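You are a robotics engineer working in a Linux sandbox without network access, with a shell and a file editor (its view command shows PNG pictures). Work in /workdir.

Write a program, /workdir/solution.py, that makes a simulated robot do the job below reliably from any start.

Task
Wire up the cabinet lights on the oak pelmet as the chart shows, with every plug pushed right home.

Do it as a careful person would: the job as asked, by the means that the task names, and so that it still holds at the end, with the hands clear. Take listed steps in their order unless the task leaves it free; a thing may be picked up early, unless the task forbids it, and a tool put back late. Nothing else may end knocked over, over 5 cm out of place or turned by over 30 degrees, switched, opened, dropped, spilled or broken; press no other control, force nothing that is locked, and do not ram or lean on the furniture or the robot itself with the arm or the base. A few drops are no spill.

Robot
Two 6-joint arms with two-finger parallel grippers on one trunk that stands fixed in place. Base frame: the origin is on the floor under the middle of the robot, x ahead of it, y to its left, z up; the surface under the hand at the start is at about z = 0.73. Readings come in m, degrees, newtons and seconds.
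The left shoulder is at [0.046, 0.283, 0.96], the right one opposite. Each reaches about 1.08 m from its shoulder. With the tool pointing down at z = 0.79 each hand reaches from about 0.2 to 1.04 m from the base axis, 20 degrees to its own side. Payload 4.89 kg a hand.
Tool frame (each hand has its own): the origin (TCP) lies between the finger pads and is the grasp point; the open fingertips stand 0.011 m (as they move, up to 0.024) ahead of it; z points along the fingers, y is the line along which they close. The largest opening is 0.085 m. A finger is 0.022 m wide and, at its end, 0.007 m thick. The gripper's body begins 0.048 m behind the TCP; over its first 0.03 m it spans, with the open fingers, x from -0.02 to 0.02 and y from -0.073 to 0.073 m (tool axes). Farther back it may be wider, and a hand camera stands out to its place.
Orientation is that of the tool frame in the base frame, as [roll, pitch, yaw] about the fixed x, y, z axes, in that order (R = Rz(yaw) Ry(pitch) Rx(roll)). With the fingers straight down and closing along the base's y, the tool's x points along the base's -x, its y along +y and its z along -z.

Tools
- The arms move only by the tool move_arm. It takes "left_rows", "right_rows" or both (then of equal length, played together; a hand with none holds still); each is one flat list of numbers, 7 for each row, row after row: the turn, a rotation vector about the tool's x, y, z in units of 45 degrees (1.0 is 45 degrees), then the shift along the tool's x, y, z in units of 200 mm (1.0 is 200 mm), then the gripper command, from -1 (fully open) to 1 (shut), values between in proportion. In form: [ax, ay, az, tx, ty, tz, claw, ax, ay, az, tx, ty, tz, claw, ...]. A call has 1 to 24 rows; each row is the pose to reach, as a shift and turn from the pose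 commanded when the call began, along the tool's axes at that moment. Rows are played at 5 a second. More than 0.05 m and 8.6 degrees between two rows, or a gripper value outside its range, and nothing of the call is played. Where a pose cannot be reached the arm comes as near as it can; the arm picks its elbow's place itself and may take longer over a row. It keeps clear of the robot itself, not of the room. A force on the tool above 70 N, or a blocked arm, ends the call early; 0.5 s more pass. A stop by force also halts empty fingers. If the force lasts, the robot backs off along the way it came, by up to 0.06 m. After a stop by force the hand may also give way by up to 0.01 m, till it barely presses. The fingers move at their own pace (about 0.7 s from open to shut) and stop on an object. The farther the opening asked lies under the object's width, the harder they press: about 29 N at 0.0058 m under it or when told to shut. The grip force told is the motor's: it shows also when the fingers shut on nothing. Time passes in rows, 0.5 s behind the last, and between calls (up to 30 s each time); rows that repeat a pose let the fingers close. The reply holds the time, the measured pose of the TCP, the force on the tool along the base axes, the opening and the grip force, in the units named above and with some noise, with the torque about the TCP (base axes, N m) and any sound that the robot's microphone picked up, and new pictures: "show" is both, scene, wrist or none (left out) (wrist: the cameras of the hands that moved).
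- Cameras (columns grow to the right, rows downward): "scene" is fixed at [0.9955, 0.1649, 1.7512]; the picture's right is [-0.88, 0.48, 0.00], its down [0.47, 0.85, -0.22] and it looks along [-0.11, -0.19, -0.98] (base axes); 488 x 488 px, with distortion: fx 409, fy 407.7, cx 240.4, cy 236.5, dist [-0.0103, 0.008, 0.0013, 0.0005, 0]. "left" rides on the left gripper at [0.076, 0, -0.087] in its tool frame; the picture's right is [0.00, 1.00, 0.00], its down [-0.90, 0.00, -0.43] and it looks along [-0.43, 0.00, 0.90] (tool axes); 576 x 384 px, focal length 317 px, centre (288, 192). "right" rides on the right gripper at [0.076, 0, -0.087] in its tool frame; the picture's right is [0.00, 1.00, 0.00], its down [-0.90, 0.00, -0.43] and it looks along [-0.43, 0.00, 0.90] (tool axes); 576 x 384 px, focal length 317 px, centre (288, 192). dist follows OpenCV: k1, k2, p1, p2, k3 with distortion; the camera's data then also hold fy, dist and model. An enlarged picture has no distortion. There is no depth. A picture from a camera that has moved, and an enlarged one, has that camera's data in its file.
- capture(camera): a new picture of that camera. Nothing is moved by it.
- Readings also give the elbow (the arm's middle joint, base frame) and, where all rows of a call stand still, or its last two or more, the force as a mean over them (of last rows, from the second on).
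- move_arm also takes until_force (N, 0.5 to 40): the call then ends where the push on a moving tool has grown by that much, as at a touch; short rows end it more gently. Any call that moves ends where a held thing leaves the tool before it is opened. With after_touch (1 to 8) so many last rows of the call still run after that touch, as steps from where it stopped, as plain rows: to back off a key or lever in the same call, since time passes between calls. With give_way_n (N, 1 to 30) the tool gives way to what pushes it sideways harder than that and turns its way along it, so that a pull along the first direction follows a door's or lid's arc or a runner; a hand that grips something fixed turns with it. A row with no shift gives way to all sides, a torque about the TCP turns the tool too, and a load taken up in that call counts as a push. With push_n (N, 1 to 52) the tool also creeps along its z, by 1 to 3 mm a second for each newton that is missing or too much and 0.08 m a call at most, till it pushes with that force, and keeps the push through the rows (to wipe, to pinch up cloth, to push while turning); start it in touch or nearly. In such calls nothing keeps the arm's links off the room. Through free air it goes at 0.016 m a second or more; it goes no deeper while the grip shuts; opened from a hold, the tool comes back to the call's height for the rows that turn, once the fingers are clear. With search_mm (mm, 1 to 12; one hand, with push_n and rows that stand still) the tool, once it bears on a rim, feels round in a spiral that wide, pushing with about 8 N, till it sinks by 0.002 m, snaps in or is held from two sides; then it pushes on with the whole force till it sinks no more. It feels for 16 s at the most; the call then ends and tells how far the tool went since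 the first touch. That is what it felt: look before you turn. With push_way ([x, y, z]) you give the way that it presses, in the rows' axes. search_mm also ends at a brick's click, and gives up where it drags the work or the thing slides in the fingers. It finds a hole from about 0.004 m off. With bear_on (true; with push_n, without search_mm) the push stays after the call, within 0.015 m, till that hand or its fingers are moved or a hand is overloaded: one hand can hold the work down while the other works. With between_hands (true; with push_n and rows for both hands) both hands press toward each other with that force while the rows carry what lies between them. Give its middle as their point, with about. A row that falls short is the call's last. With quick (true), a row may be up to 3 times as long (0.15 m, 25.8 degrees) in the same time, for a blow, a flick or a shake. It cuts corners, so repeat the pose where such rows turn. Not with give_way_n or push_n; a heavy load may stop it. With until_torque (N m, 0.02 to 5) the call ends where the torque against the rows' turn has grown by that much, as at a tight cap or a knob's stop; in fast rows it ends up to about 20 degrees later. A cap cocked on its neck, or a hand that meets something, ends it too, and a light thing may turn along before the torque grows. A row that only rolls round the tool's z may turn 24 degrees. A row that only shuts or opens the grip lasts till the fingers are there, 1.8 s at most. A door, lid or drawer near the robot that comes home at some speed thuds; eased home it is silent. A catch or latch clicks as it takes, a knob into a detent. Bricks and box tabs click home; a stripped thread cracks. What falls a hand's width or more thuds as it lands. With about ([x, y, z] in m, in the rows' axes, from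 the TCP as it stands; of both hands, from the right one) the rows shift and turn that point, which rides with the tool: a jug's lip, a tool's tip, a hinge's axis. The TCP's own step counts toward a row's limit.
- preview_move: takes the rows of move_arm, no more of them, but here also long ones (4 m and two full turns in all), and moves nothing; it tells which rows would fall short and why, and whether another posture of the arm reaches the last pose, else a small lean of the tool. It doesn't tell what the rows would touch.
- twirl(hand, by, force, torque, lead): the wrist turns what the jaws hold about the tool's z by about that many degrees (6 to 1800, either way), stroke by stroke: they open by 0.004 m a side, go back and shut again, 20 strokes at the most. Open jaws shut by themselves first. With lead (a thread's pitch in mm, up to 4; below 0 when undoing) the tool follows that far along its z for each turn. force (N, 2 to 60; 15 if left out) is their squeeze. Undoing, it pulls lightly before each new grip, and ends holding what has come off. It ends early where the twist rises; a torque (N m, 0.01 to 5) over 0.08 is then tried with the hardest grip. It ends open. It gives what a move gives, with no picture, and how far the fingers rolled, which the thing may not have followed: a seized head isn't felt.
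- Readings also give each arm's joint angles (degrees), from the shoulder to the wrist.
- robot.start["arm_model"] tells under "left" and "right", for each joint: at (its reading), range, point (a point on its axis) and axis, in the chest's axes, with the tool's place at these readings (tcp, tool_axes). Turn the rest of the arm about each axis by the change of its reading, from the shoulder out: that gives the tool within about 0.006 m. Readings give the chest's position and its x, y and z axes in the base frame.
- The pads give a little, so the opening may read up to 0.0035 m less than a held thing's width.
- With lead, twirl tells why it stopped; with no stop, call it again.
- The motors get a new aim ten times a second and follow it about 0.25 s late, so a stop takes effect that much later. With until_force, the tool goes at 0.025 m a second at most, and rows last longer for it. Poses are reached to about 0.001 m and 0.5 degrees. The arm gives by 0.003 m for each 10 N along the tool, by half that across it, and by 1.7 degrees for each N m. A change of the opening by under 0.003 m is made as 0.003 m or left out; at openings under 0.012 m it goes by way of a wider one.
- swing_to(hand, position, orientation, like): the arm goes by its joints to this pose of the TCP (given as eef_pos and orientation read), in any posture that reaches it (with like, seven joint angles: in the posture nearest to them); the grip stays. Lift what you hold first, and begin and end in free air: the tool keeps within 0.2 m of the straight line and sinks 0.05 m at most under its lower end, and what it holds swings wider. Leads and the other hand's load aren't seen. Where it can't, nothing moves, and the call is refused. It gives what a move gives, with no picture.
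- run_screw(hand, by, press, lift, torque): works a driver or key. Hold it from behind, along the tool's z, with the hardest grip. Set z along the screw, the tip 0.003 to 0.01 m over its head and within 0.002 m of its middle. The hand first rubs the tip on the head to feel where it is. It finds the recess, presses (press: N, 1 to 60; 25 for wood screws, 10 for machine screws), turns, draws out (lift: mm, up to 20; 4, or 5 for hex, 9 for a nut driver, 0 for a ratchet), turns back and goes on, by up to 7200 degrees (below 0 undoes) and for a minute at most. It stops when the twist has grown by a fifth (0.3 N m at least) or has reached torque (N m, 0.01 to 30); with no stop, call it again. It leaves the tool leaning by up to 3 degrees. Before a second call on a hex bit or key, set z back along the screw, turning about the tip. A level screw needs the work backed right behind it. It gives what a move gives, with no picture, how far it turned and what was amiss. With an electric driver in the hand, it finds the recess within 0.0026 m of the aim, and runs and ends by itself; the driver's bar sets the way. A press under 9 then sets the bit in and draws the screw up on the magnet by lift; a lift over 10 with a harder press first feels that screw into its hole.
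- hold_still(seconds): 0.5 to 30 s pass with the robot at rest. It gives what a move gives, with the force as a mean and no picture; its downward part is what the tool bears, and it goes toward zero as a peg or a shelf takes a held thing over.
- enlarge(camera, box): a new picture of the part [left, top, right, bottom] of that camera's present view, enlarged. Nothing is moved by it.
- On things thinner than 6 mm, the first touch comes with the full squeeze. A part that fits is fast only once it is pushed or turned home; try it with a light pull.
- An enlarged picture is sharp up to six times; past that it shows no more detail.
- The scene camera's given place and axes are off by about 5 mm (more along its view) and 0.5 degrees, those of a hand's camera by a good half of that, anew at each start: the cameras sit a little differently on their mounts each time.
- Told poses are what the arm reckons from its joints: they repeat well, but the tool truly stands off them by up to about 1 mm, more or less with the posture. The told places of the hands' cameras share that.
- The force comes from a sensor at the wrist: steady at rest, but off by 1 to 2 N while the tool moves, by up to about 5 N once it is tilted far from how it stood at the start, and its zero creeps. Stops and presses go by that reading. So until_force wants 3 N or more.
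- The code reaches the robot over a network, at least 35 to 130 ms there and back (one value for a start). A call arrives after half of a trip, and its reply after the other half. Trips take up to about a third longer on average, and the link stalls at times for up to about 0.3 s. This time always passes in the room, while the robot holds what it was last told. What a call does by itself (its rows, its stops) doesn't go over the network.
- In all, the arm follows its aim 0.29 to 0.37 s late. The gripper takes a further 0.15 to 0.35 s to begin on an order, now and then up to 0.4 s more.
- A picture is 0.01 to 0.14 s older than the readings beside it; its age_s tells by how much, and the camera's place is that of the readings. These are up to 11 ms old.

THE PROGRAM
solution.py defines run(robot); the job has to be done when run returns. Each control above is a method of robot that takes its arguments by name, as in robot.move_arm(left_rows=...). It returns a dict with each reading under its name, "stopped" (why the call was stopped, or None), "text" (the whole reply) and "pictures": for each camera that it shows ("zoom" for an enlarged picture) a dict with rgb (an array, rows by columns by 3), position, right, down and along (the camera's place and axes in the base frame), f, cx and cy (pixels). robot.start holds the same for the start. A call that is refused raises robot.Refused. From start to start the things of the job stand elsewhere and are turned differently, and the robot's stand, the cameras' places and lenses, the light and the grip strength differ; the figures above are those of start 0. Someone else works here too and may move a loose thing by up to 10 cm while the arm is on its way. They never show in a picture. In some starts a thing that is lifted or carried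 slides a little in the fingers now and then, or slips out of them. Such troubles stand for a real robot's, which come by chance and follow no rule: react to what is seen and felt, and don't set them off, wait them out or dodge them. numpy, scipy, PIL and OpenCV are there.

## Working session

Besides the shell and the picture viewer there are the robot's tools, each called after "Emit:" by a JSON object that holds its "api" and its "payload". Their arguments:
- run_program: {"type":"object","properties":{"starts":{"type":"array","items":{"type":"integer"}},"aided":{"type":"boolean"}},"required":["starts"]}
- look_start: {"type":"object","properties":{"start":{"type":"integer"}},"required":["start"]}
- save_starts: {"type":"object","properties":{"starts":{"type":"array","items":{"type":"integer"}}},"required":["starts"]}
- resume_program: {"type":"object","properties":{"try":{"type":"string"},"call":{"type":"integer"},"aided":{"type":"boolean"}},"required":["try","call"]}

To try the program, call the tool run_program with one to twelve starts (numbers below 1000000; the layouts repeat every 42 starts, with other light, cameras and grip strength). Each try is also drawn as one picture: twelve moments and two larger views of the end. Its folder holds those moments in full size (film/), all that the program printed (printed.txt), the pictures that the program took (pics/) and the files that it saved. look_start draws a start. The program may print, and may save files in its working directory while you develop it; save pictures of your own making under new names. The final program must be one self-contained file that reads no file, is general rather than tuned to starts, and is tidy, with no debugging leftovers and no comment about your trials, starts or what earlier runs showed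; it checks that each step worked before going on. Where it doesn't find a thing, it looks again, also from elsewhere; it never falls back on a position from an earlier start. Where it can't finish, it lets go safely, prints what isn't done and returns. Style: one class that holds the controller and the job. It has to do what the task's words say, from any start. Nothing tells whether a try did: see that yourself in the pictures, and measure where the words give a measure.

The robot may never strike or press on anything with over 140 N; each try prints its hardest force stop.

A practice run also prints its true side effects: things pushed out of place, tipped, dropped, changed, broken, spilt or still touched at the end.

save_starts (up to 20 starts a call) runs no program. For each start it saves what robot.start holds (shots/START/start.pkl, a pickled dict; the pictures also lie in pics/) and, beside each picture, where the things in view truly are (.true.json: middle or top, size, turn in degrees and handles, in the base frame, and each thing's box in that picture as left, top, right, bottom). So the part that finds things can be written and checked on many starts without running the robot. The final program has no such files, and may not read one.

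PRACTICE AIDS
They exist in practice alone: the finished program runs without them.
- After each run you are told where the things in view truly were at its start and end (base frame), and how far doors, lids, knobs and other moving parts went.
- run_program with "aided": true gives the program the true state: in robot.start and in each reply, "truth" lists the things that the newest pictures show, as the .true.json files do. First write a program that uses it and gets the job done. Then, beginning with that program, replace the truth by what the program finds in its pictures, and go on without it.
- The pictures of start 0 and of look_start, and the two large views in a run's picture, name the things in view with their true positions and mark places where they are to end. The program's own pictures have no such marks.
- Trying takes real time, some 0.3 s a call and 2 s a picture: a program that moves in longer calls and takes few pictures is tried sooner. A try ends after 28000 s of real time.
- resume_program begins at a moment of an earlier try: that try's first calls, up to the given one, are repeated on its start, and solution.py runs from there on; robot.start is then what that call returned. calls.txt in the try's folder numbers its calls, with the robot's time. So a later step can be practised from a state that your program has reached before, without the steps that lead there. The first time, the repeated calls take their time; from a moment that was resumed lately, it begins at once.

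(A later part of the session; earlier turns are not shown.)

View /workdir/v/a.png

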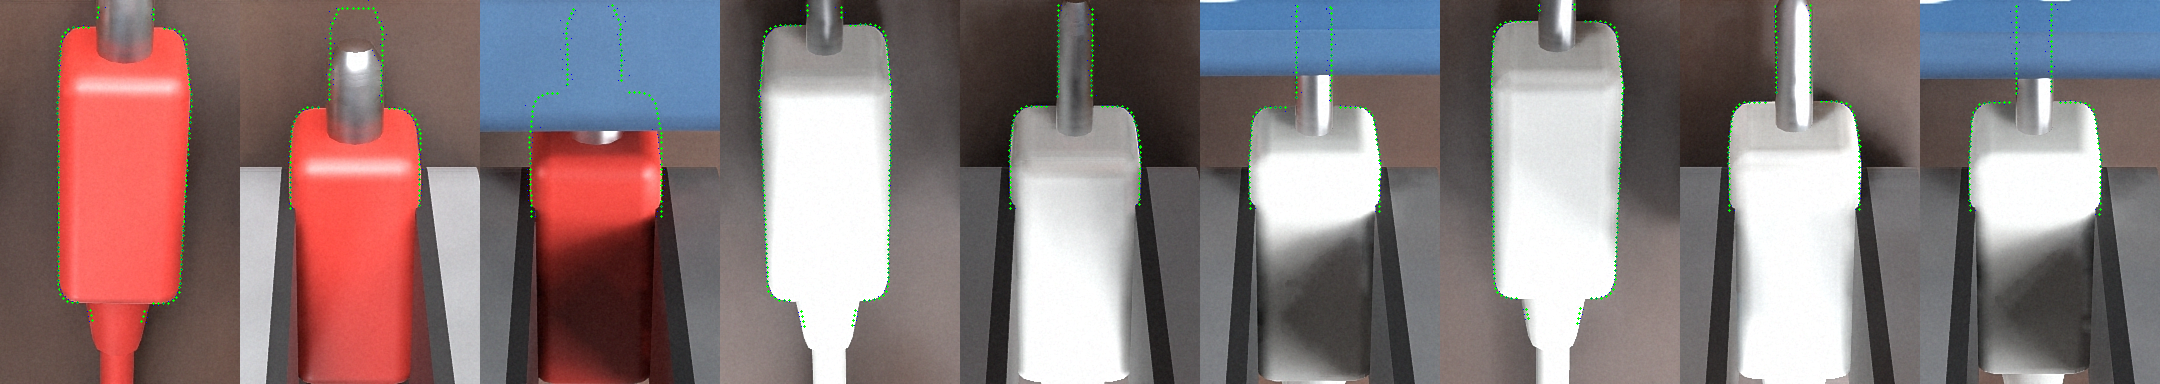

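```bash
cd /workdir && ls && cat src/00_head.py src/05_shapes.py
```

```text
a1.py
a2.py
a3.py
a4.py
a5.py
a6.py
a7.py
a8.py
base.py
dev_head.py
dist.pkl
e1.py
e2.py
e3.py
e4.py
ed.py
kin.py
mont.py
off.py
pics
runs
shots
solution.py
src
start0
v
vis.py
"""Wire up the cabinet lights: read the chart, then plug in each lead, one end after the other."""
import functools
import itertools
from types import SimpleNamespace as Record

import cv2
import numpy as np
from scipy import ndimage
from scipy.optimize import least_squares
from scipy.spatial import cKDTree
from scipy.spatial.transform import Rotation

HANDS = ("left", "right")
UP = np.array([0.0, 0.0, 1.0])
TABLE = 0.73  # about; measured once the sockets are found

# The hand (m).
FULL_OPENING = 0.085
FINGERTIP = 0.024  # ahead of the TCP when nearly shut
PAD = 0.011  # half a finger's width
CAMERA_PLACE = np.array([0.076, 0.0, -0.087])
CLEAR_SIGHT = np.array([-0.24, 0.0, 0.97])  # the middle of what the camera sees past the fingers
ARM_CLEARANCE = 0.078  # from a link's axis to the chart

# The parts (m).
SOCKETS = 10
SOCKET_HEIGHT = 0.030
RING_RADIUS = 0.0095
UNIT_HEIGHT = 0.060
LAMP_RADIUS = 0.023
LAMP_SETBACK = 0.034
CHART_HEIGHT = 0.305
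BODY = np.array([0.013, 0.006, 0.006])  # half sizes of a plug's body; x runs toward the pin
BODY_ROUNDING = 0.0015
BOOT_LENGTH = 0.010
PIN_LENGTH = {"red": 0.010, "white": 0.014}
PIN_RADIUS = {"red": 0.0025, "white": 0.0016}
CORD_LENGTH = {"red": 0.29, "white": 0.44}
CORD_RADIUS = 0.0018

PIXEL = 0.0005  # of rectified pictures (m)


def unit(v):
    return v / np.linalg.norm(v, axis=-1, keepdims=True)


def turn(vector):
    """The rotation matrix of a rotation vector."""
    return Rotation.from_rotvec(vector).as_matrix()


def swing(a, b):
    """The shortest rotation vector that takes direction a to direction b."""
    axis = np.cross(a, b)
    return axis * np.arctan2(np.linalg.norm(axis), a @ b) / (np.linalg.norm(axis) + 1e-12)


def heading(v):
    return np.arctan2(v[1], v[0])


def wrap(angle):
    return (angle + np.pi) % (2 * np.pi) - np.pi


def downward(yaw, pitch=0.0, roll=0.0):
    """Tool axes with the fingers down and x at this heading, then leant about its y and x."""
    return turn(yaw * UP) @ np.diag([1.0, -1.0, -1.0]) @ turn([roll, 0, 0]) @ turn([0, pitch, 0])


def project(view, points):
    local = (points - view.position) @ view.axes
    return local[..., :2] / np.maximum(local[..., 2:], 1e-3) * view.f + view.centre


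def rays(view, pixels):
    flat = (pixels - view.centre) / view.f
    return unit(np.concatenate([flat, np.ones_like(flat[..., :1])], -1) @ view.axes.T)


def seen_at(view, points, height):
    """Where the lines of sight through these points meet a level plane."""
    sight = points - view.position
    return view.position + sight * (height - view.position[2]) / sight[..., 2:]


def remounted(view, mount):
    """The view with its camera turned by mount[:3] and shifted by mount[3:]."""
    return Record(**{**vars(view), "position": view.position + view.axes @ mount[3:],
                     "axes": view.axes @ turn(mount[:3])})


def sample(image, pixels):
    return cv2.remap(image, pixels.astype(np.float32), None, cv2.INTER_LINEAR)


def sheet(origin, across, columns, along, rows, step=PIXEL):
    """A grid of points on a plane, to rectify a picture on."""
    a, b = np.meshgrid(np.arange(*columns, step), np.arange(*rows, step))
    return origin + a[..., None] * across + b[..., None] * along


def peaks(image, template, least):
    """Row, column and score of the places that look like the template, best first."""
    score = cv2.matchTemplate(image, template, cv2.TM_CCOEFF_NORMED)
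    half = len(template) // 2
    found = np.argwhere((score > least) & (score == ndimage.maximum_filter(score, 2 * half)))
    return sorted(((i + half, j + half, score[i, j]) for i, j in found), key=lambda p: -p[2])


def is_blue(rgb):
    return rgb[..., 2] > 1.25 * rgb[..., 0].astype(np.float32) + 10


def whiteness(rgb):
    return rgb[..., 1:].astype(np.float32).mean(-1)


def redness(rgb):
    r, g, b = np.moveaxis(rgb.astype(np.float32), -1, 0)
    return 255 * (r - g - np.maximum(g - b, 0)) / (r + g + 20)


def box_corners(xs, ys, zs):
    return np.array(list(itertools.product(xs, ys, zs)))


def finger_boxes(opening):
    """The corners of two boxes round the fingers, in the tool's frame."""
    tip = np.interp(opening, [0.03, FULL_OPENING], [FINGERTIP, 0.013])
    return [box_corners((-PAD, PAD), side * (opening / 2 + np.array([-0.001, 0.02])), (-0.02, tip)) for side in (-1, 1)]


@functools.cache
def plug_parts(colour):
    """Points whose convex hulls are a plug's body, boot and pin, and the start of its cord."""
    angle = np.linspace(0, 2 * np.pi, 24, endpoint=False)

    def lathe(*profile):
        return np.vstack([np.c_[np.full(24, x), r * np.cos(angle), r * np.sin(angle)] for x, r in profile])

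    ball = BODY_ROUNDING * lathe(*zip(np.cos(angle[:13]), np.sin(angle[:13])))
    corners = box_corners(*np.outer(BODY - BODY_ROUNDING, [-1, 1]))
    tail, tip, radius = -BODY[0] - BOOT_LENGTH, BODY[0] + PIN_LENGTH[colour], PIN_RADIUS[colour]
    return {"body": np.vstack([corner + ball[(ball * corner > -1e-12).all(1)] for corner in corners]),
            "boot": lathe((-BODY[0], 0.0037), (tail, 0.0023)),
            "pin": lathe((BODY[0], radius), (tip - 0.002, radius), (tip, radius - 0.0008)),
            "cord": lathe((tail, 0.0023), (tail - 0.004, 0.0023))}


def placed(points, pose):
    return pose[0] + points @ pose[1].T


def compose(outer, inner):
    return placed(inner[0], outer), outer[1] @ inner[1]


def inverse(pose):
    return -pose[0] @ pose[1], pose[1].T


def hull(pixels):
    return cv2.convexHull(pixels.astype(np.float32), returnPoints=False).ravel()


def outside_by(pixels, cloud):
    """How far these pixels lie outside the convex hull of a cloud of pixels."""
    corners = cloud[hull(cloud)]
    normals = unit((np.roll(corners, -1, 0) - corners) @ [[0, -1], [1, 0]] + 1e-12)
    return (pixels @ normals.T - (corners * normals).sum(1)).max(1)


def outline(view, points, pose, spacing=0.0005):
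    """Evenly spaced points of a convex part that lie on its outline, and the outward normals there."""
    pixels = project(view, placed(points, pose))
    order = hull(pixels)
    order = np.r_[order, order[0]]
    run = np.r_[0, np.cumsum(np.linalg.norm(np.diff(pixels[order], axis=0), axis=1))]
    at = np.arange(0, run[-1], spacing * view.f / np.linalg.norm(pose[0] - view.position))
    rim = np.transpose([np.interp(at, run, column) for column in points[order].T])
    sides = np.diff(pixels[order], axis=0)[np.searchsorted(run, at, "right") - 1]
    return rim, unit(sides @ [[0, -1], [1, 0]])


def plug_edges(view, colour, pose, reach, names):
    """For points on the plug's outline: the nearest strong edge in the picture, and its weight."""
    parts = plug_parts(colour)
    scale = view.f / np.linalg.norm(pose[0] - view.position)
    offsets = np.linspace(-1.5 * reach, 1.5 * reach, 61)
    step = offsets[1] - offsets[0]
    found = []
    for name in names:
        rim, normals = outline(view, parts[name], pose)
        pixels = project(view, placed(rim, pose))
        keep = ((pixels > 4) & (pixels < np.array(view.rgb.shape[1::-1]) - 5)).all(1)
        for other in set(parts) - {name}:
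            keep &= outside_by(pixels, project(view, placed(parts[other], pose))) > 0.0007 * scale
        behind = placed(rim, compose(inverse(view.tool), pose))[:, 0] < PAD + 0.001
        for finger in finger_boxes(view.opening):
            keep &= ~behind | (outside_by(pixels, project(view, placed(finger, view.tool))) > 0.0008 * scale)
        if not keep.any():
            continue
        rim, normals, pixels = rim[keep], normals[keep], pixels[keep]
        rgb = sample(view.rgb.astype(np.float32), pixels[:, None] + normals[:, None] * offsets[:, None] * scale)
        smooth = max(0.00012, 0.7 / scale) / step
        if name == "pin":
            tone = np.stack([whiteness(rgb), 3 * redness(rgb)])
            slope = np.linalg.norm(ndimage.gaussian_filter1d(tone, smooth, order=1), axis=0)
        else:
            tone = redness(rgb) if colour == "red" else 24 * np.sqrt(whiteness(rgb))
            slope = -ndimage.gaussian_filter1d(tone, smooth, order=1)
        summit = slope * (slope == ndimage.maximum_filter1d(slope, 5))
        best = (summit * np.exp(-0.5 * (offsets / reach) ** 2)).argmax(1)
        weight = np.clip(slope[np.arange(len(best)), best] / step / 40000, 0, 1)
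        found.append((rim, normals / scale, pixels + normals * offsets[best, None] * scale, weight))
    return [np.concatenate(column) for column in zip(*found)]


def fit_plug(views, colour, guess, freedom, names=("body", "boot", "pin"), reach=0.002):
    """Fit a plug's outline to pictures. freedom: how far it may shift (mm) and turn (degrees) on its
    own axes. Returns its pose, and the share of the outline that lies on clear edges."""
    units = np.multiply(freedom, [0.001] * 3 + [np.pi / 180] * 3)

    def pose(x):
        return compose(guess, ((x * units)[:3], turn((x * units)[3:])))

    def errors(x):
        return np.concatenate([((project(view, placed(rim, pose(x))) - edge) * normals).sum(1)
                               for view, (rim, normals, edge, _) in edges])

    x = np.zeros(6)
    for near in (reach, 0.7 * reach, 0.001, 0.0007, 0.0007):
        edges = [(view, found) for view in views if (found := plug_edges(view, colour, pose(x), near, names))]
        if not edges:
            return guess, 0.0
        weight = np.concatenate([found[3] for _, found in edges])
        x = least_squares(lambda x: np.r_[weight * errors(x) / (0.25 * near), x], x, loss="cauchy").x
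    return pose(x), np.mean((abs(errors(x)) < 0.0004) & (weight > 0.4))


def gripper_clearance(points, pose, opening):
    """The least distance from these points to the fingers, their linkage and the hand's camera."""
    x, y, z = ((points - pose[0]) @ pose[1]).T
    up = FINGERTIP - z
    thick = np.interp(up, [0.025, 0.035, 0.039, 0.09, 0.1], [PAD, 0.014, 0.02, 0.02, 0.045])
    wide = opening / 2 + np.interp(up, [0.012, 0.03, 0.045, 0.056, 0.09], [0.008, 0.018, 0.032, 0.037, 0.058])
    fingers = np.maximum.reduce([abs(x) - thick, abs(y) - wide, -up])
    camera = np.maximum.reduce([abs(x - 0.07) - 0.03, abs(y) - 0.03, 0.09 - up])
    return np.minimum(fingers, camera).min(initial=1.0)
```

```bash
cd /workdir && cat src/10_motion.py
```

```text
class Wiring:
    """The controller and the job. A step that can't be done raises RuntimeError."""

    def __init__(self, robot):
        self.robot = robot
        self.state = robot.start
        self.arms = {hand: self.measure_arm(hand) for hand in HANDS}
        self.opening = dict.fromkeys(HANDS, FULL_OPENING)
        self.mount = {hand: np.zeros(6) for hand in HANDS}  # how each camera truly sits
        self.parked = set()
        self.table = TABLE
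        self.origin = self.along = self.out = None  # the pelmet: foot of the sockets' face, its axes
        self.ridge = None  # the chart's top edge: a point and a direction
        self.sockets = {}  # as each arm reckons them, from the driver to the last lamp
        self.leads = []  # as the chart shows them
        self.seated = {}  # socket -> colour of the plug in it

    # ---------------------------------------------------------------- the arms

    def measure_arm(self, hand):
        model = self.state["arm_model"][hand]
        points, normal = np.array(model["point"]), unit(np.array(model["axis"][1]))

        def length(a, b):
            return np.linalg.norm(np.cross(points[b] - points[a], normal))

        tool = np.linalg.norm(points[6] - model["tcp"]) + abs((points[5] - points[6]) @ model["axis"][6])
        return Record(base=points[0] + self.state["chest position"], offsets=(points - points[0]) @ normal,
                      upper=length(1, 3), fore=length(3, 4), tool=tool, limits=np.radians(model["range"]),
                      wrist=abs((points[6] - points[5]) @ model["axis"][5]))

    def posture(self, hand, position, axes):
        """The arm's links and angles at a pose of the tool; None if that is too far away."""
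        arm = self.arms[hand]
        centre = position - arm.tool * axes[:, 2] - arm.base
        pan = heading(centre) - np.arcsin(arm.offsets[5] / max(np.hypot(*centre[:2]), 0.2))
        ahead, normal, _ = turn(pan * UP).T
        link = unit(np.cross(axes[:, 2], normal))
        wrist = centre - arm.wrist * link
        r, h = wrist @ ahead, wrist[2]
        cosine = (r * r + h * h - arm.upper ** 2 - arm.fore ** 2) / (2 * arm.upper * arm.fore)
        if abs(cosine) > 1:
            return None
        bend = np.arccos(cosine)
        rise = np.arctan2(h, r) + np.arctan2(arm.fore * np.sin(bend), arm.upper + arm.fore * cosine)
        elbow = arm.upper * (np.cos(rise) * ahead + np.sin(rise) * UP)
        links = np.vstack([np.linspace(0, elbow, 30) + arm.offsets[1] * normal,
                           np.linspace(elbow, r * ahead + h * UP, 30)]) + arm.base
        return Record(pan=pan, bend=bend, links=links, twist=np.arctan2(-link @ axes[:, 1], -link @ axes[:, 0]))

    def reachable(self, hand, position, axes, spare=1.0):
        """Whether the arm gets there, clear of the chart and with some of its range to spare."""
        posture = self.posture(hand, position, axes)
        if posture is None or posture.bend < np.radians(10 + 8 * spare):
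            return False
        if abs(posture.twist) > self.arms[hand].limits[6, 1] - np.radians(1 + 3 * spare):
            return False
        if self.ridge is None:
            return True
        gaps = np.linalg.norm(np.cross(posture.links - self.ridge[0], self.ridge[1]), axis=1)
        return gaps.min() > ARM_CLEARANCE - 0.008 * (1 - spare)

    def pose(self, hand):
        axes = Rotation.from_euler("xyz", self.state[hand + "_orientation"], degrees=True).as_matrix()
        return np.array(self.state[hand + "_eef_pos"]), axes

    def force(self, hand):
        return np.array(self.state[hand + "_force"])

    def play(self, hand, poses, **options):
        """Run through these poses, one a row. Returns why the arm stopped early, or None."""
        self.parked.discard(hand)
        position, axes = self.pose(hand)
        claw = 1 - 2 * self.opening[hand] / FULL_OPENING
        for first in range(0, len(poses), 24):
            batch = poses[first:first + 24]
            rows = [[*Rotation.from_matrix(axes.T @ a).as_rotvec(degrees=True) / 45,
                     *axes.T @ (p - position) / 0.2, claw] for p, a in batch]
            self.state = self.robot.move_arm(**{hand + "_rows": np.ravel(rows).tolist()}, **options)
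            if self.state["stopped"]:
                break
            position, axes = batch[-1]
        return self.state["stopped"]

    def line(self, hand, start, end, step):
        """Poses from start to end, turning the way that the wrist's range allows."""
        def split(position, axes):
            lean = swing(-UP, axes[:, 2])
            posture = self.posture(hand, position, axes)
            near = np.pi + (posture.pan + posture.twist if posture else 0)
            return np.r_[position, lean, near + wrap(heading(turn(-lean) @ axes[:, 0]) - near)]

        a, b = split(*start), split(*end)
        count = int(max(np.linalg.norm((b - a)[:3]) / step, np.linalg.norm((b - a)[3:]) / np.radians(7.5))) + 1
        return [(x[:3], turn(x[3:6]) @ downward(x[6])) for x in np.linspace(a, b, count + 1)[1:]]

    def move(self, hand, *goals, step=0.045, rest=1, **options):
        """Go through the goals in straight lines. Only a stop that was asked for is returned."""
        stations = [self.pose(hand), *goals]
        poses = [pose for a, b in zip(stations, goals) for pose in self.line(hand, a, b, step)]
        if not all(self.reachable(hand, *pose, spare=0) for pose in poses[1:] + poses[-1:]):
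            raise RuntimeError(f"the {hand} arm has no clear way")
        stopped = self.play(hand, poses + poses[-1:] * rest, **options)
        if stopped and not options:
            raise RuntimeError(stopped)
        return stopped

    def shift(self, hand, by, **options):
        position, axes = self.pose(hand)
        return self.move(hand, (position + by, axes), **options)

    def travel(self, hand, position, axes, rest=1):
        """Bring an empty hand to a pose, by way of a nearer place if the straight line is out of reach."""
        start, end = self.pose(hand), (position, axes)
        middle = self.line(hand, start, end, 0.01)
        place, attitude = middle[len(middle) // 2]
        inward = unit((self.arms[hand].base - place) * [1, 1, 0])
        for detour in (0.0, 0.03, 0.06, 0.12):
            via = (place + detour * (inward + 0.3 * UP), attitude)
            way = self.line(hand, start, via, 0.02) + self.line(hand, via, end, 0.02)
            if all(self.reachable(hand, *pose, spare=0.2) for pose in way):
                break
        self.move(hand, via, end, rest=rest)

    def set_fingers(self, hand, opening):
        self.opening[hand] = opening
        self.play(hand, [self.pose(hand)] * 2)
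        return self.state[hand + "_opening"]

    def park(self, hand):
        if hand not in self.parked:
            if self.pose(hand)[0][2] < self.table + 0.12:
                self.shift(hand, 0.08 * UP, rest=0)
            side = np.sign(self.arms[hand].base[1])
            self.travel(hand, np.array([0.45, 0.47 * side, self.table + 0.40]), downward(np.pi), rest=0)
            self.parked.add(hand)

    def use(self, hand):
        """Make room for this hand."""
        self.park(HANDS[hand == "left"])

    def hands_for(self, point):
        """Both hands, the nearer one first."""
        return sorted(HANDS, key=lambda hand: np.linalg.norm(self.arms[hand].base - point))

    # ---------------------------------------------------------------- the cameras

    def picture(self, hand, box=None):
        reply = self.robot.enlarge(camera=hand, box=box) if box else self.robot.capture(camera=hand)
        shot = next(iter(reply["pictures"].values()))
        axes = Rotation.from_matrix(np.transpose([shot["right"], shot["down"], shot["along"]])).as_matrix()
        view = Record(rgb=np.asarray(shot["rgb"], np.uint8), position=np.array(shot["position"]), axes=axes,
                      f=shot["f"], centre=np.array([shot["cx"], shot["cy"]]) - 0.5,
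                      tool=self.pose(hand), opening=self.state[hand + "_opening"])
        return remounted(view, self.mount[hand])

    def mosaic(self, hand, zoom, rows, top=0):
        """A band across the hand camera's view, put together from enlarged pictures."""
        whole = self.picture(hand).rgb
        height, width = whole.shape[0] // zoom, whole.shape[1] // zoom
        tiles = []
        for y, x in itertools.product(range(top, top + rows * height, height), range(0, zoom * width, width)):
            tile = self.picture(hand, [x, y, x + width, y + height])
            small = cv2.resize(tile.rgb, (width, height), interpolation=cv2.INTER_AREA)
            gain = np.median((whole[y:y + height, x:x + width] + 1.0) / (small + 1.0), (0, 1))
            tile.rgb = np.clip(tile.rgb * gain, 0, 255).astype(np.uint8)  # each has its own exposure
            tiles.append(tile)
        rgb = np.vstack([np.hstack([tile.rgb for tile in tiles[i:i + zoom]]) for i in range(0, len(tiles), zoom)])
        return Record(**{**vars(tiles[0]), "rgb": rgb})

    @staticmethod
    def vantage(eye, target, yaw=np.pi):
        """The tool's pose that puts its camera at eye, with target in clear sight."""
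        axes = downward(yaw)
        axes = turn(swing(axes @ CLEAR_SIGHT, unit(target - eye))) @ axes
        return eye - axes @ CAMERA_PLACE, axes

    def look_from(self, hand, poses):
        """Go to the first of these poses that the arm reaches; False if there is none."""
        for pose in poses:
            if self.reachable(hand, *pose, spare=1.5):
                self.use(hand)
                self.opening[hand] = FULL_OPENING
                self.travel(hand, *pose, rest=2)
                return True
        return False

    def spot(self, along, out, up=0.0):
        """A point given along the pelmet, out from its face and up from the table."""
        return self.origin + along * self.along + out * self.out + up * UP
```

```bash
cd /workdir && cat src/20_pelmet.py
```

```text
    # ---------------------------------------------------------------- the pelmet and its chart

    def find_pelmet(self):
        for x, y, hand in itertools.product((0.66, 0.5, 0.82), (0.12, 0.3), HANDS):
            target = np.array([x, y * np.sign(self.arms[hand].base[1]), self.table])
            eye = np.array([min(x, 0.62), target[1], self.table + 0.52])
            if self.look_from(hand, [self.vantage(eye, target)]) and self.spot_lamps(self.picture(hand), target):
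                return
        raise RuntimeError("the pelmet was not found")

    def spot_lamps(self, view, middle):
        """Set the pelmet's frame from three bright discs in line with the blue distributor."""
        step = 0.001
        grid = sheet(middle + (UNIT_HEIGHT + 0.002) * UP, np.eye(3)[0], (-0.4, 0.4), np.eye(3)[1], (-0.5, 0.5), step)
        rgb = sample(view.rgb, project(view, grid))
        disc = (np.hypot(*np.mgrid[-30:31, -30:31]) * step < LAMP_RADIUS).astype(np.float32)
        discs = [grid[i, j] for i, j, _ in peaks(rgb[..., 2].astype(np.float32), disc, 0.75)[:6]]
        for first, second, third in itertools.permutations(discs, 3):
            pitch = (third - first) / 2
            if np.linalg.norm(first + pitch - second) > 0.005 or not 0.06 < np.linalg.norm(pitch) < 0.11:
                continue
            along = unit(pitch)
            out = np.cross(along, UP)
            blue = grid[is_blue(rgb)] - first
            blue = blue[(abs(blue @ out) < LAMP_SETBACK) & (abs(blue @ along + 0.15) < 0.12)]
            if len(blue) * step ** 2 > 0.005:
                self.along, self.out = along, out
                self.origin = first + np.mean(np.percentile(blue @ along, [3, 97])) * along + LAMP_SETBACK * out
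                self.origin[2] = self.table
                return True
        return False

    def rings(self, view):
        """The middles of the pale rings round the sockets, as seen on the pelmet's face."""
        grid = sheet(self.spot(0, 0, SOCKET_HEIGHT), self.along, (-0.4, 0.4), UP, (-0.03, 0.03))
        grey = view.rgb.min(2).astype(np.float32)
        radius = np.hypot(*np.mgrid[-23:24, -23:24]) * PIXEL
        template = cv2.GaussianBlur(((radius < RING_RADIUS) & (radius > 0.0028)).astype(np.float32), (0, 0), 1.2)
        angle = np.linspace(0, 2 * np.pi, 48, endpoint=False)
        shape = np.c_[np.cos(angle), np.sin(angle), np.ones(48), np.cos(2 * angle), np.sin(2 * angle)]
        plane = np.array([self.along, UP])
        radii = RING_RADIUS + np.linspace(-0.0025, 0.0025, 101)
        spokes = (shape[:, :2] @ plane)[:, None] * radii[:, None]
        found = []
        for i, j, _ in peaks(sample(grey, project(view, grid)), template, 0.72):
            middle = grid[i, j]
            for _ in range(2):
                slope = ndimage.gaussian_filter1d(sample(grey, project(view, middle + spokes)), 6, order=1)
                edge = 1000 * (radii[slope.argmin(1)] - RING_RADIUS)
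                fit = least_squares(lambda x: shape @ x - edge, np.zeros(5), loss="cauchy", f_scale=0.15)
                middle = middle + fit.x[:2] @ plane / 1000
            if np.percentile(abs(fit.fun), 80) < 0.35 and abs(fit.x[2]) < 1.0:
                found.append(middle)
        return found

    def sight_sockets(self, hand, distance):
        """Look at this hand's part of the pelmet from many sides, with the wrist turned many ways."""
        side = np.sign((self.arms[hand].base - self.origin) @ self.along)
        plans = []
        for along, degrees in ((0.19, -35), (0.0, -45), (0.08, -95), (0.08, 95), (0.0, 45), (0.19, 35)):
            yaw = heading(self.out) + np.radians(degrees)
            target = self.spot(0.03 + side * along, 0, SOCKET_HEIGHT)
            aside = (downward(yaw)[:, 0] @ self.along) * self.along * (0.3 if along > 0.1 else 0.85)
            poses = [self.vantage(target + distance * unit(out * self.out + UP + share * aside), target,
                                  yaw + change * np.sign(degrees))
                     for change in (0, 0.3, 0.6) for share in (1, 0.5, 0) for out in (1.1, 0.9, 0.7)]
            plans += [pose for pose in poses if self.reachable(hand, *pose, spare=1.5)][:1]
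        sightings = []
        for pose in sorted(plans, key=lambda pose: self.posture(hand, *pose).twist):
            self.look_from(hand, [pose])
            view = self.mosaic(hand, 2, 1, top=32)
            sightings += [Record(view=view, point=point, pixel=project(view, point)) for point in self.rings(view)]
        return sightings

    def adjust(self, sightings):
        """Find the camera's mounting together with the straight row of sockets that it saw."""
        sightings = sorted(sightings, key=lambda s: s.point @ self.along)
        stations = np.array([(s.point - self.origin) @ self.along for s in sightings])
        labels = np.r_[0, np.cumsum(np.diff(stations) > 0.016)]
        guess = ndimage.median(stations, labels, np.unique(labels))

        def row(x):
            along = (guess + x[10:])[:, None]
            return self.spot(along, x[6] + x[7] * along, SOCKET_HEIGHT + x[8] + x[9] * along)

        def misfit(x):  # x in mrad and mm
            places = row(x / 1000)
            errors = [project(remounted(s.view, x[:6] / 1000), places[k]) - s.pixel for s, k in zip(sightings, labels)]
            return np.r_[np.ravel(errors) / 0.4, x[:6] / [5, 5, 5, 3, 3, 7]]

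        fit = least_squares(misfit, np.zeros(10 + len(guess)), loss="soft_l1")
        agreeing = abs(fit.fun[:-6]).reshape(-1, 2).max(1) < 6
        return fit.x[:6] / 1000, row(fit.x / 1000)[np.unique(labels[agreeing])]

    def find_sockets(self):
        sightings = {hand: [] for hand in HANDS}
        for distance in (0.23, 0.26):
            for hand in sorted(HANDS, key=lambda hand: hand in self.parked):
                sightings[hand] += self.sight_sockets(hand, distance)
            if min(map(len, sightings.values())) < 12:
                continue
            mounts, places = zip(*(self.adjust(sightings[hand]) for hand in HANDS))
            if self.merge_sockets(*places):
                self.mount = dict(zip(HANDS, mounts))
                return
        raise RuntimeError("the sockets were not found")

    def merge_sockets(self, left, right):
        """Give each arm the whole row, filling in from the other what it didn't see."""
        shared = np.linalg.norm(left[:, None] - right, axis=2) < 0.008
        if not shared.any() or len(left) + len(right) - shared.sum() != SOCKETS:
            return False
        offset = np.median((left[:, None] - right)[shared], 0)
        rows = np.vstack([left, right[~shared.any(0)] + offset]), np.vstack([right, left[~shared.any(1)] - offset])
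        self.sockets = {hand: row[np.argsort(row @ self.along)] for hand, row in zip(HANDS, rows)}
        row = self.sockets["left"] - offset / 2
        self.along = unit((row[-3:] - row[:3]).sum(0) * [1, 1, 0])
        self.out = np.cross(self.along, UP)
        self.origin = row.mean(0) + (self.origin - row.mean(0)) @ self.along * self.along - SOCKET_HEIGHT * UP
        self.table = self.origin[2]
        return True

    def read_chart(self):
        """The leads that the chart shows, as (colour, socket, socket). Also notes where it stands."""
        hand = min(HANDS, key=lambda hand: hand in self.parked)
        side = np.sign((self.arms[hand].base - self.origin) @ self.along)
        views = []
        for along in (0.12, 0.0, -0.07, 0.06, 0.19):
            eyes = [self.spot(0.02 + side * along, out, 0.47) for out in (0.03, -0.02, -0.07, -0.12, 0.1)]
            if self.look_from(hand, [self.vantage(eye, self.spot(0.02, -0.24, 0.13)) for eye in eyes]):
                views.append(self.mosaic(hand, 2, 2))
                grid = self.locate_chart(*views[-2:]) if len(views) > 1 else None
                leads = grid is not None and self.drawn_leads(sample(views[-1].rgb, project(views[-1], grid)))
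                if leads:
                    return leads
        raise RuntimeError("the chart could not be read")

    def locate_chart(self, *views):
        """Triangulate the chart's print. Returns a grid over the sheet, top row first."""
        sift = cv2.SIFT_create(2000)
        (marks_a, looks_a), (marks_b, looks_b) = (sift.detectAndCompute(view.rgb, None) for view in views)
        matches = cv2.BFMatcher(crossCheck=True).match(looks_a, looks_b)
        a = rays(views[0], np.array([marks_a[m.queryIdx].pt for m in matches]))
        b = rays(views[1], np.array([marks_b[m.trainIdx].pt for m in matches]))
        base, across = views[1].position - views[0].position, np.cross(a, b)
        depth = (np.cross(base, b) * across).sum(1) / (across ** 2).sum(1)
        points = views[0].position + a * depth[:, None] - self.origin
        along, out, up = points @ self.along, points @ self.out, points[:, 2]
        good = (abs(unit(across) @ base) < 0.0015) & (abs(along) < 0.3) & (abs(out + 0.3) < 0.18) & (up > 0.01)
        terms = np.c_[np.ones(len(up)), along, up][good]
        if len(terms) < 20:
            return None
        plane = [-0.17, 0, -0.5]
        for loss in ("soft_l1", "cauchy"):
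            fit = least_squares(lambda x: terms @ x - out[good], plane, loss=loss, f_scale=0.003)
            plane = fit.x
        if np.sum(abs(fit.fun) < 0.005) < 15:
            return None
        level = unit(self.along + plane[1] * self.out)
        slope = UP + plane[2] * self.out
        slope = unit(slope - level * (slope @ level))
        self.ridge = self.spot(0, plane[0]) + CHART_HEIGHT * slope, level
        return sheet(self.ridge[0], level, (-0.35, 0.35), -slope, (0, CHART_HEIGHT))

    @staticmethod
    def drawn_leads(rgb):
        """Follow the lines that hang from the chart's row of units, which is in the pelmet's order."""
        boxes = np.flatnonzero(is_blue(rgb).sum(1) * PIXEL > 0.07)
        if len(boxes) == 0 or boxes[-1] > len(rgb) - 100:
            return None
        rgb = rgb[boxes[-1] + 20:]
        grey = cv2.GaussianBlur(rgb[..., 1], (0, 0), 1)
        ink = abs(grey / (cv2.medianBlur(grey, 81) + 1.0) - 1) > 0.1
        ink = cv2.morphologyEx(ink.astype(np.uint8), cv2.MORPH_CLOSE, np.ones((13, 13), np.uint8))
        depth = ink.cumprod(0).sum(0)
        labels, count = ndimage.label(ndimage.binary_closing(depth > 40, iterations=4))
        drops = [np.flatnonzero(labels == k + 1) for k in range(count)]
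        drops = [(int(columns.mean()), int(np.median(depth[columns]))) for columns in drops if 5 < len(columns) < 25]
        lines = [(a, b) for (a, deep_a), (b, deep_b) in itertools.combinations(drops, 2)
                 if abs(deep_a - deep_b) < 12
                 and ink[np.linspace(deep_a, deep_b, b - a).astype(int) - 6, np.arange(a, b)].mean() > 0.9]
        ends = sorted(itertools.chain(*lines))
        if len(set(ends)) != SOCKETS or len(ends) != SOCKETS:
            return None
        return [("red" if redness(rgb[:30, a]).mean() > 55 else "white", ends.index(a), ends.index(b))
                for a, b in lines]
```

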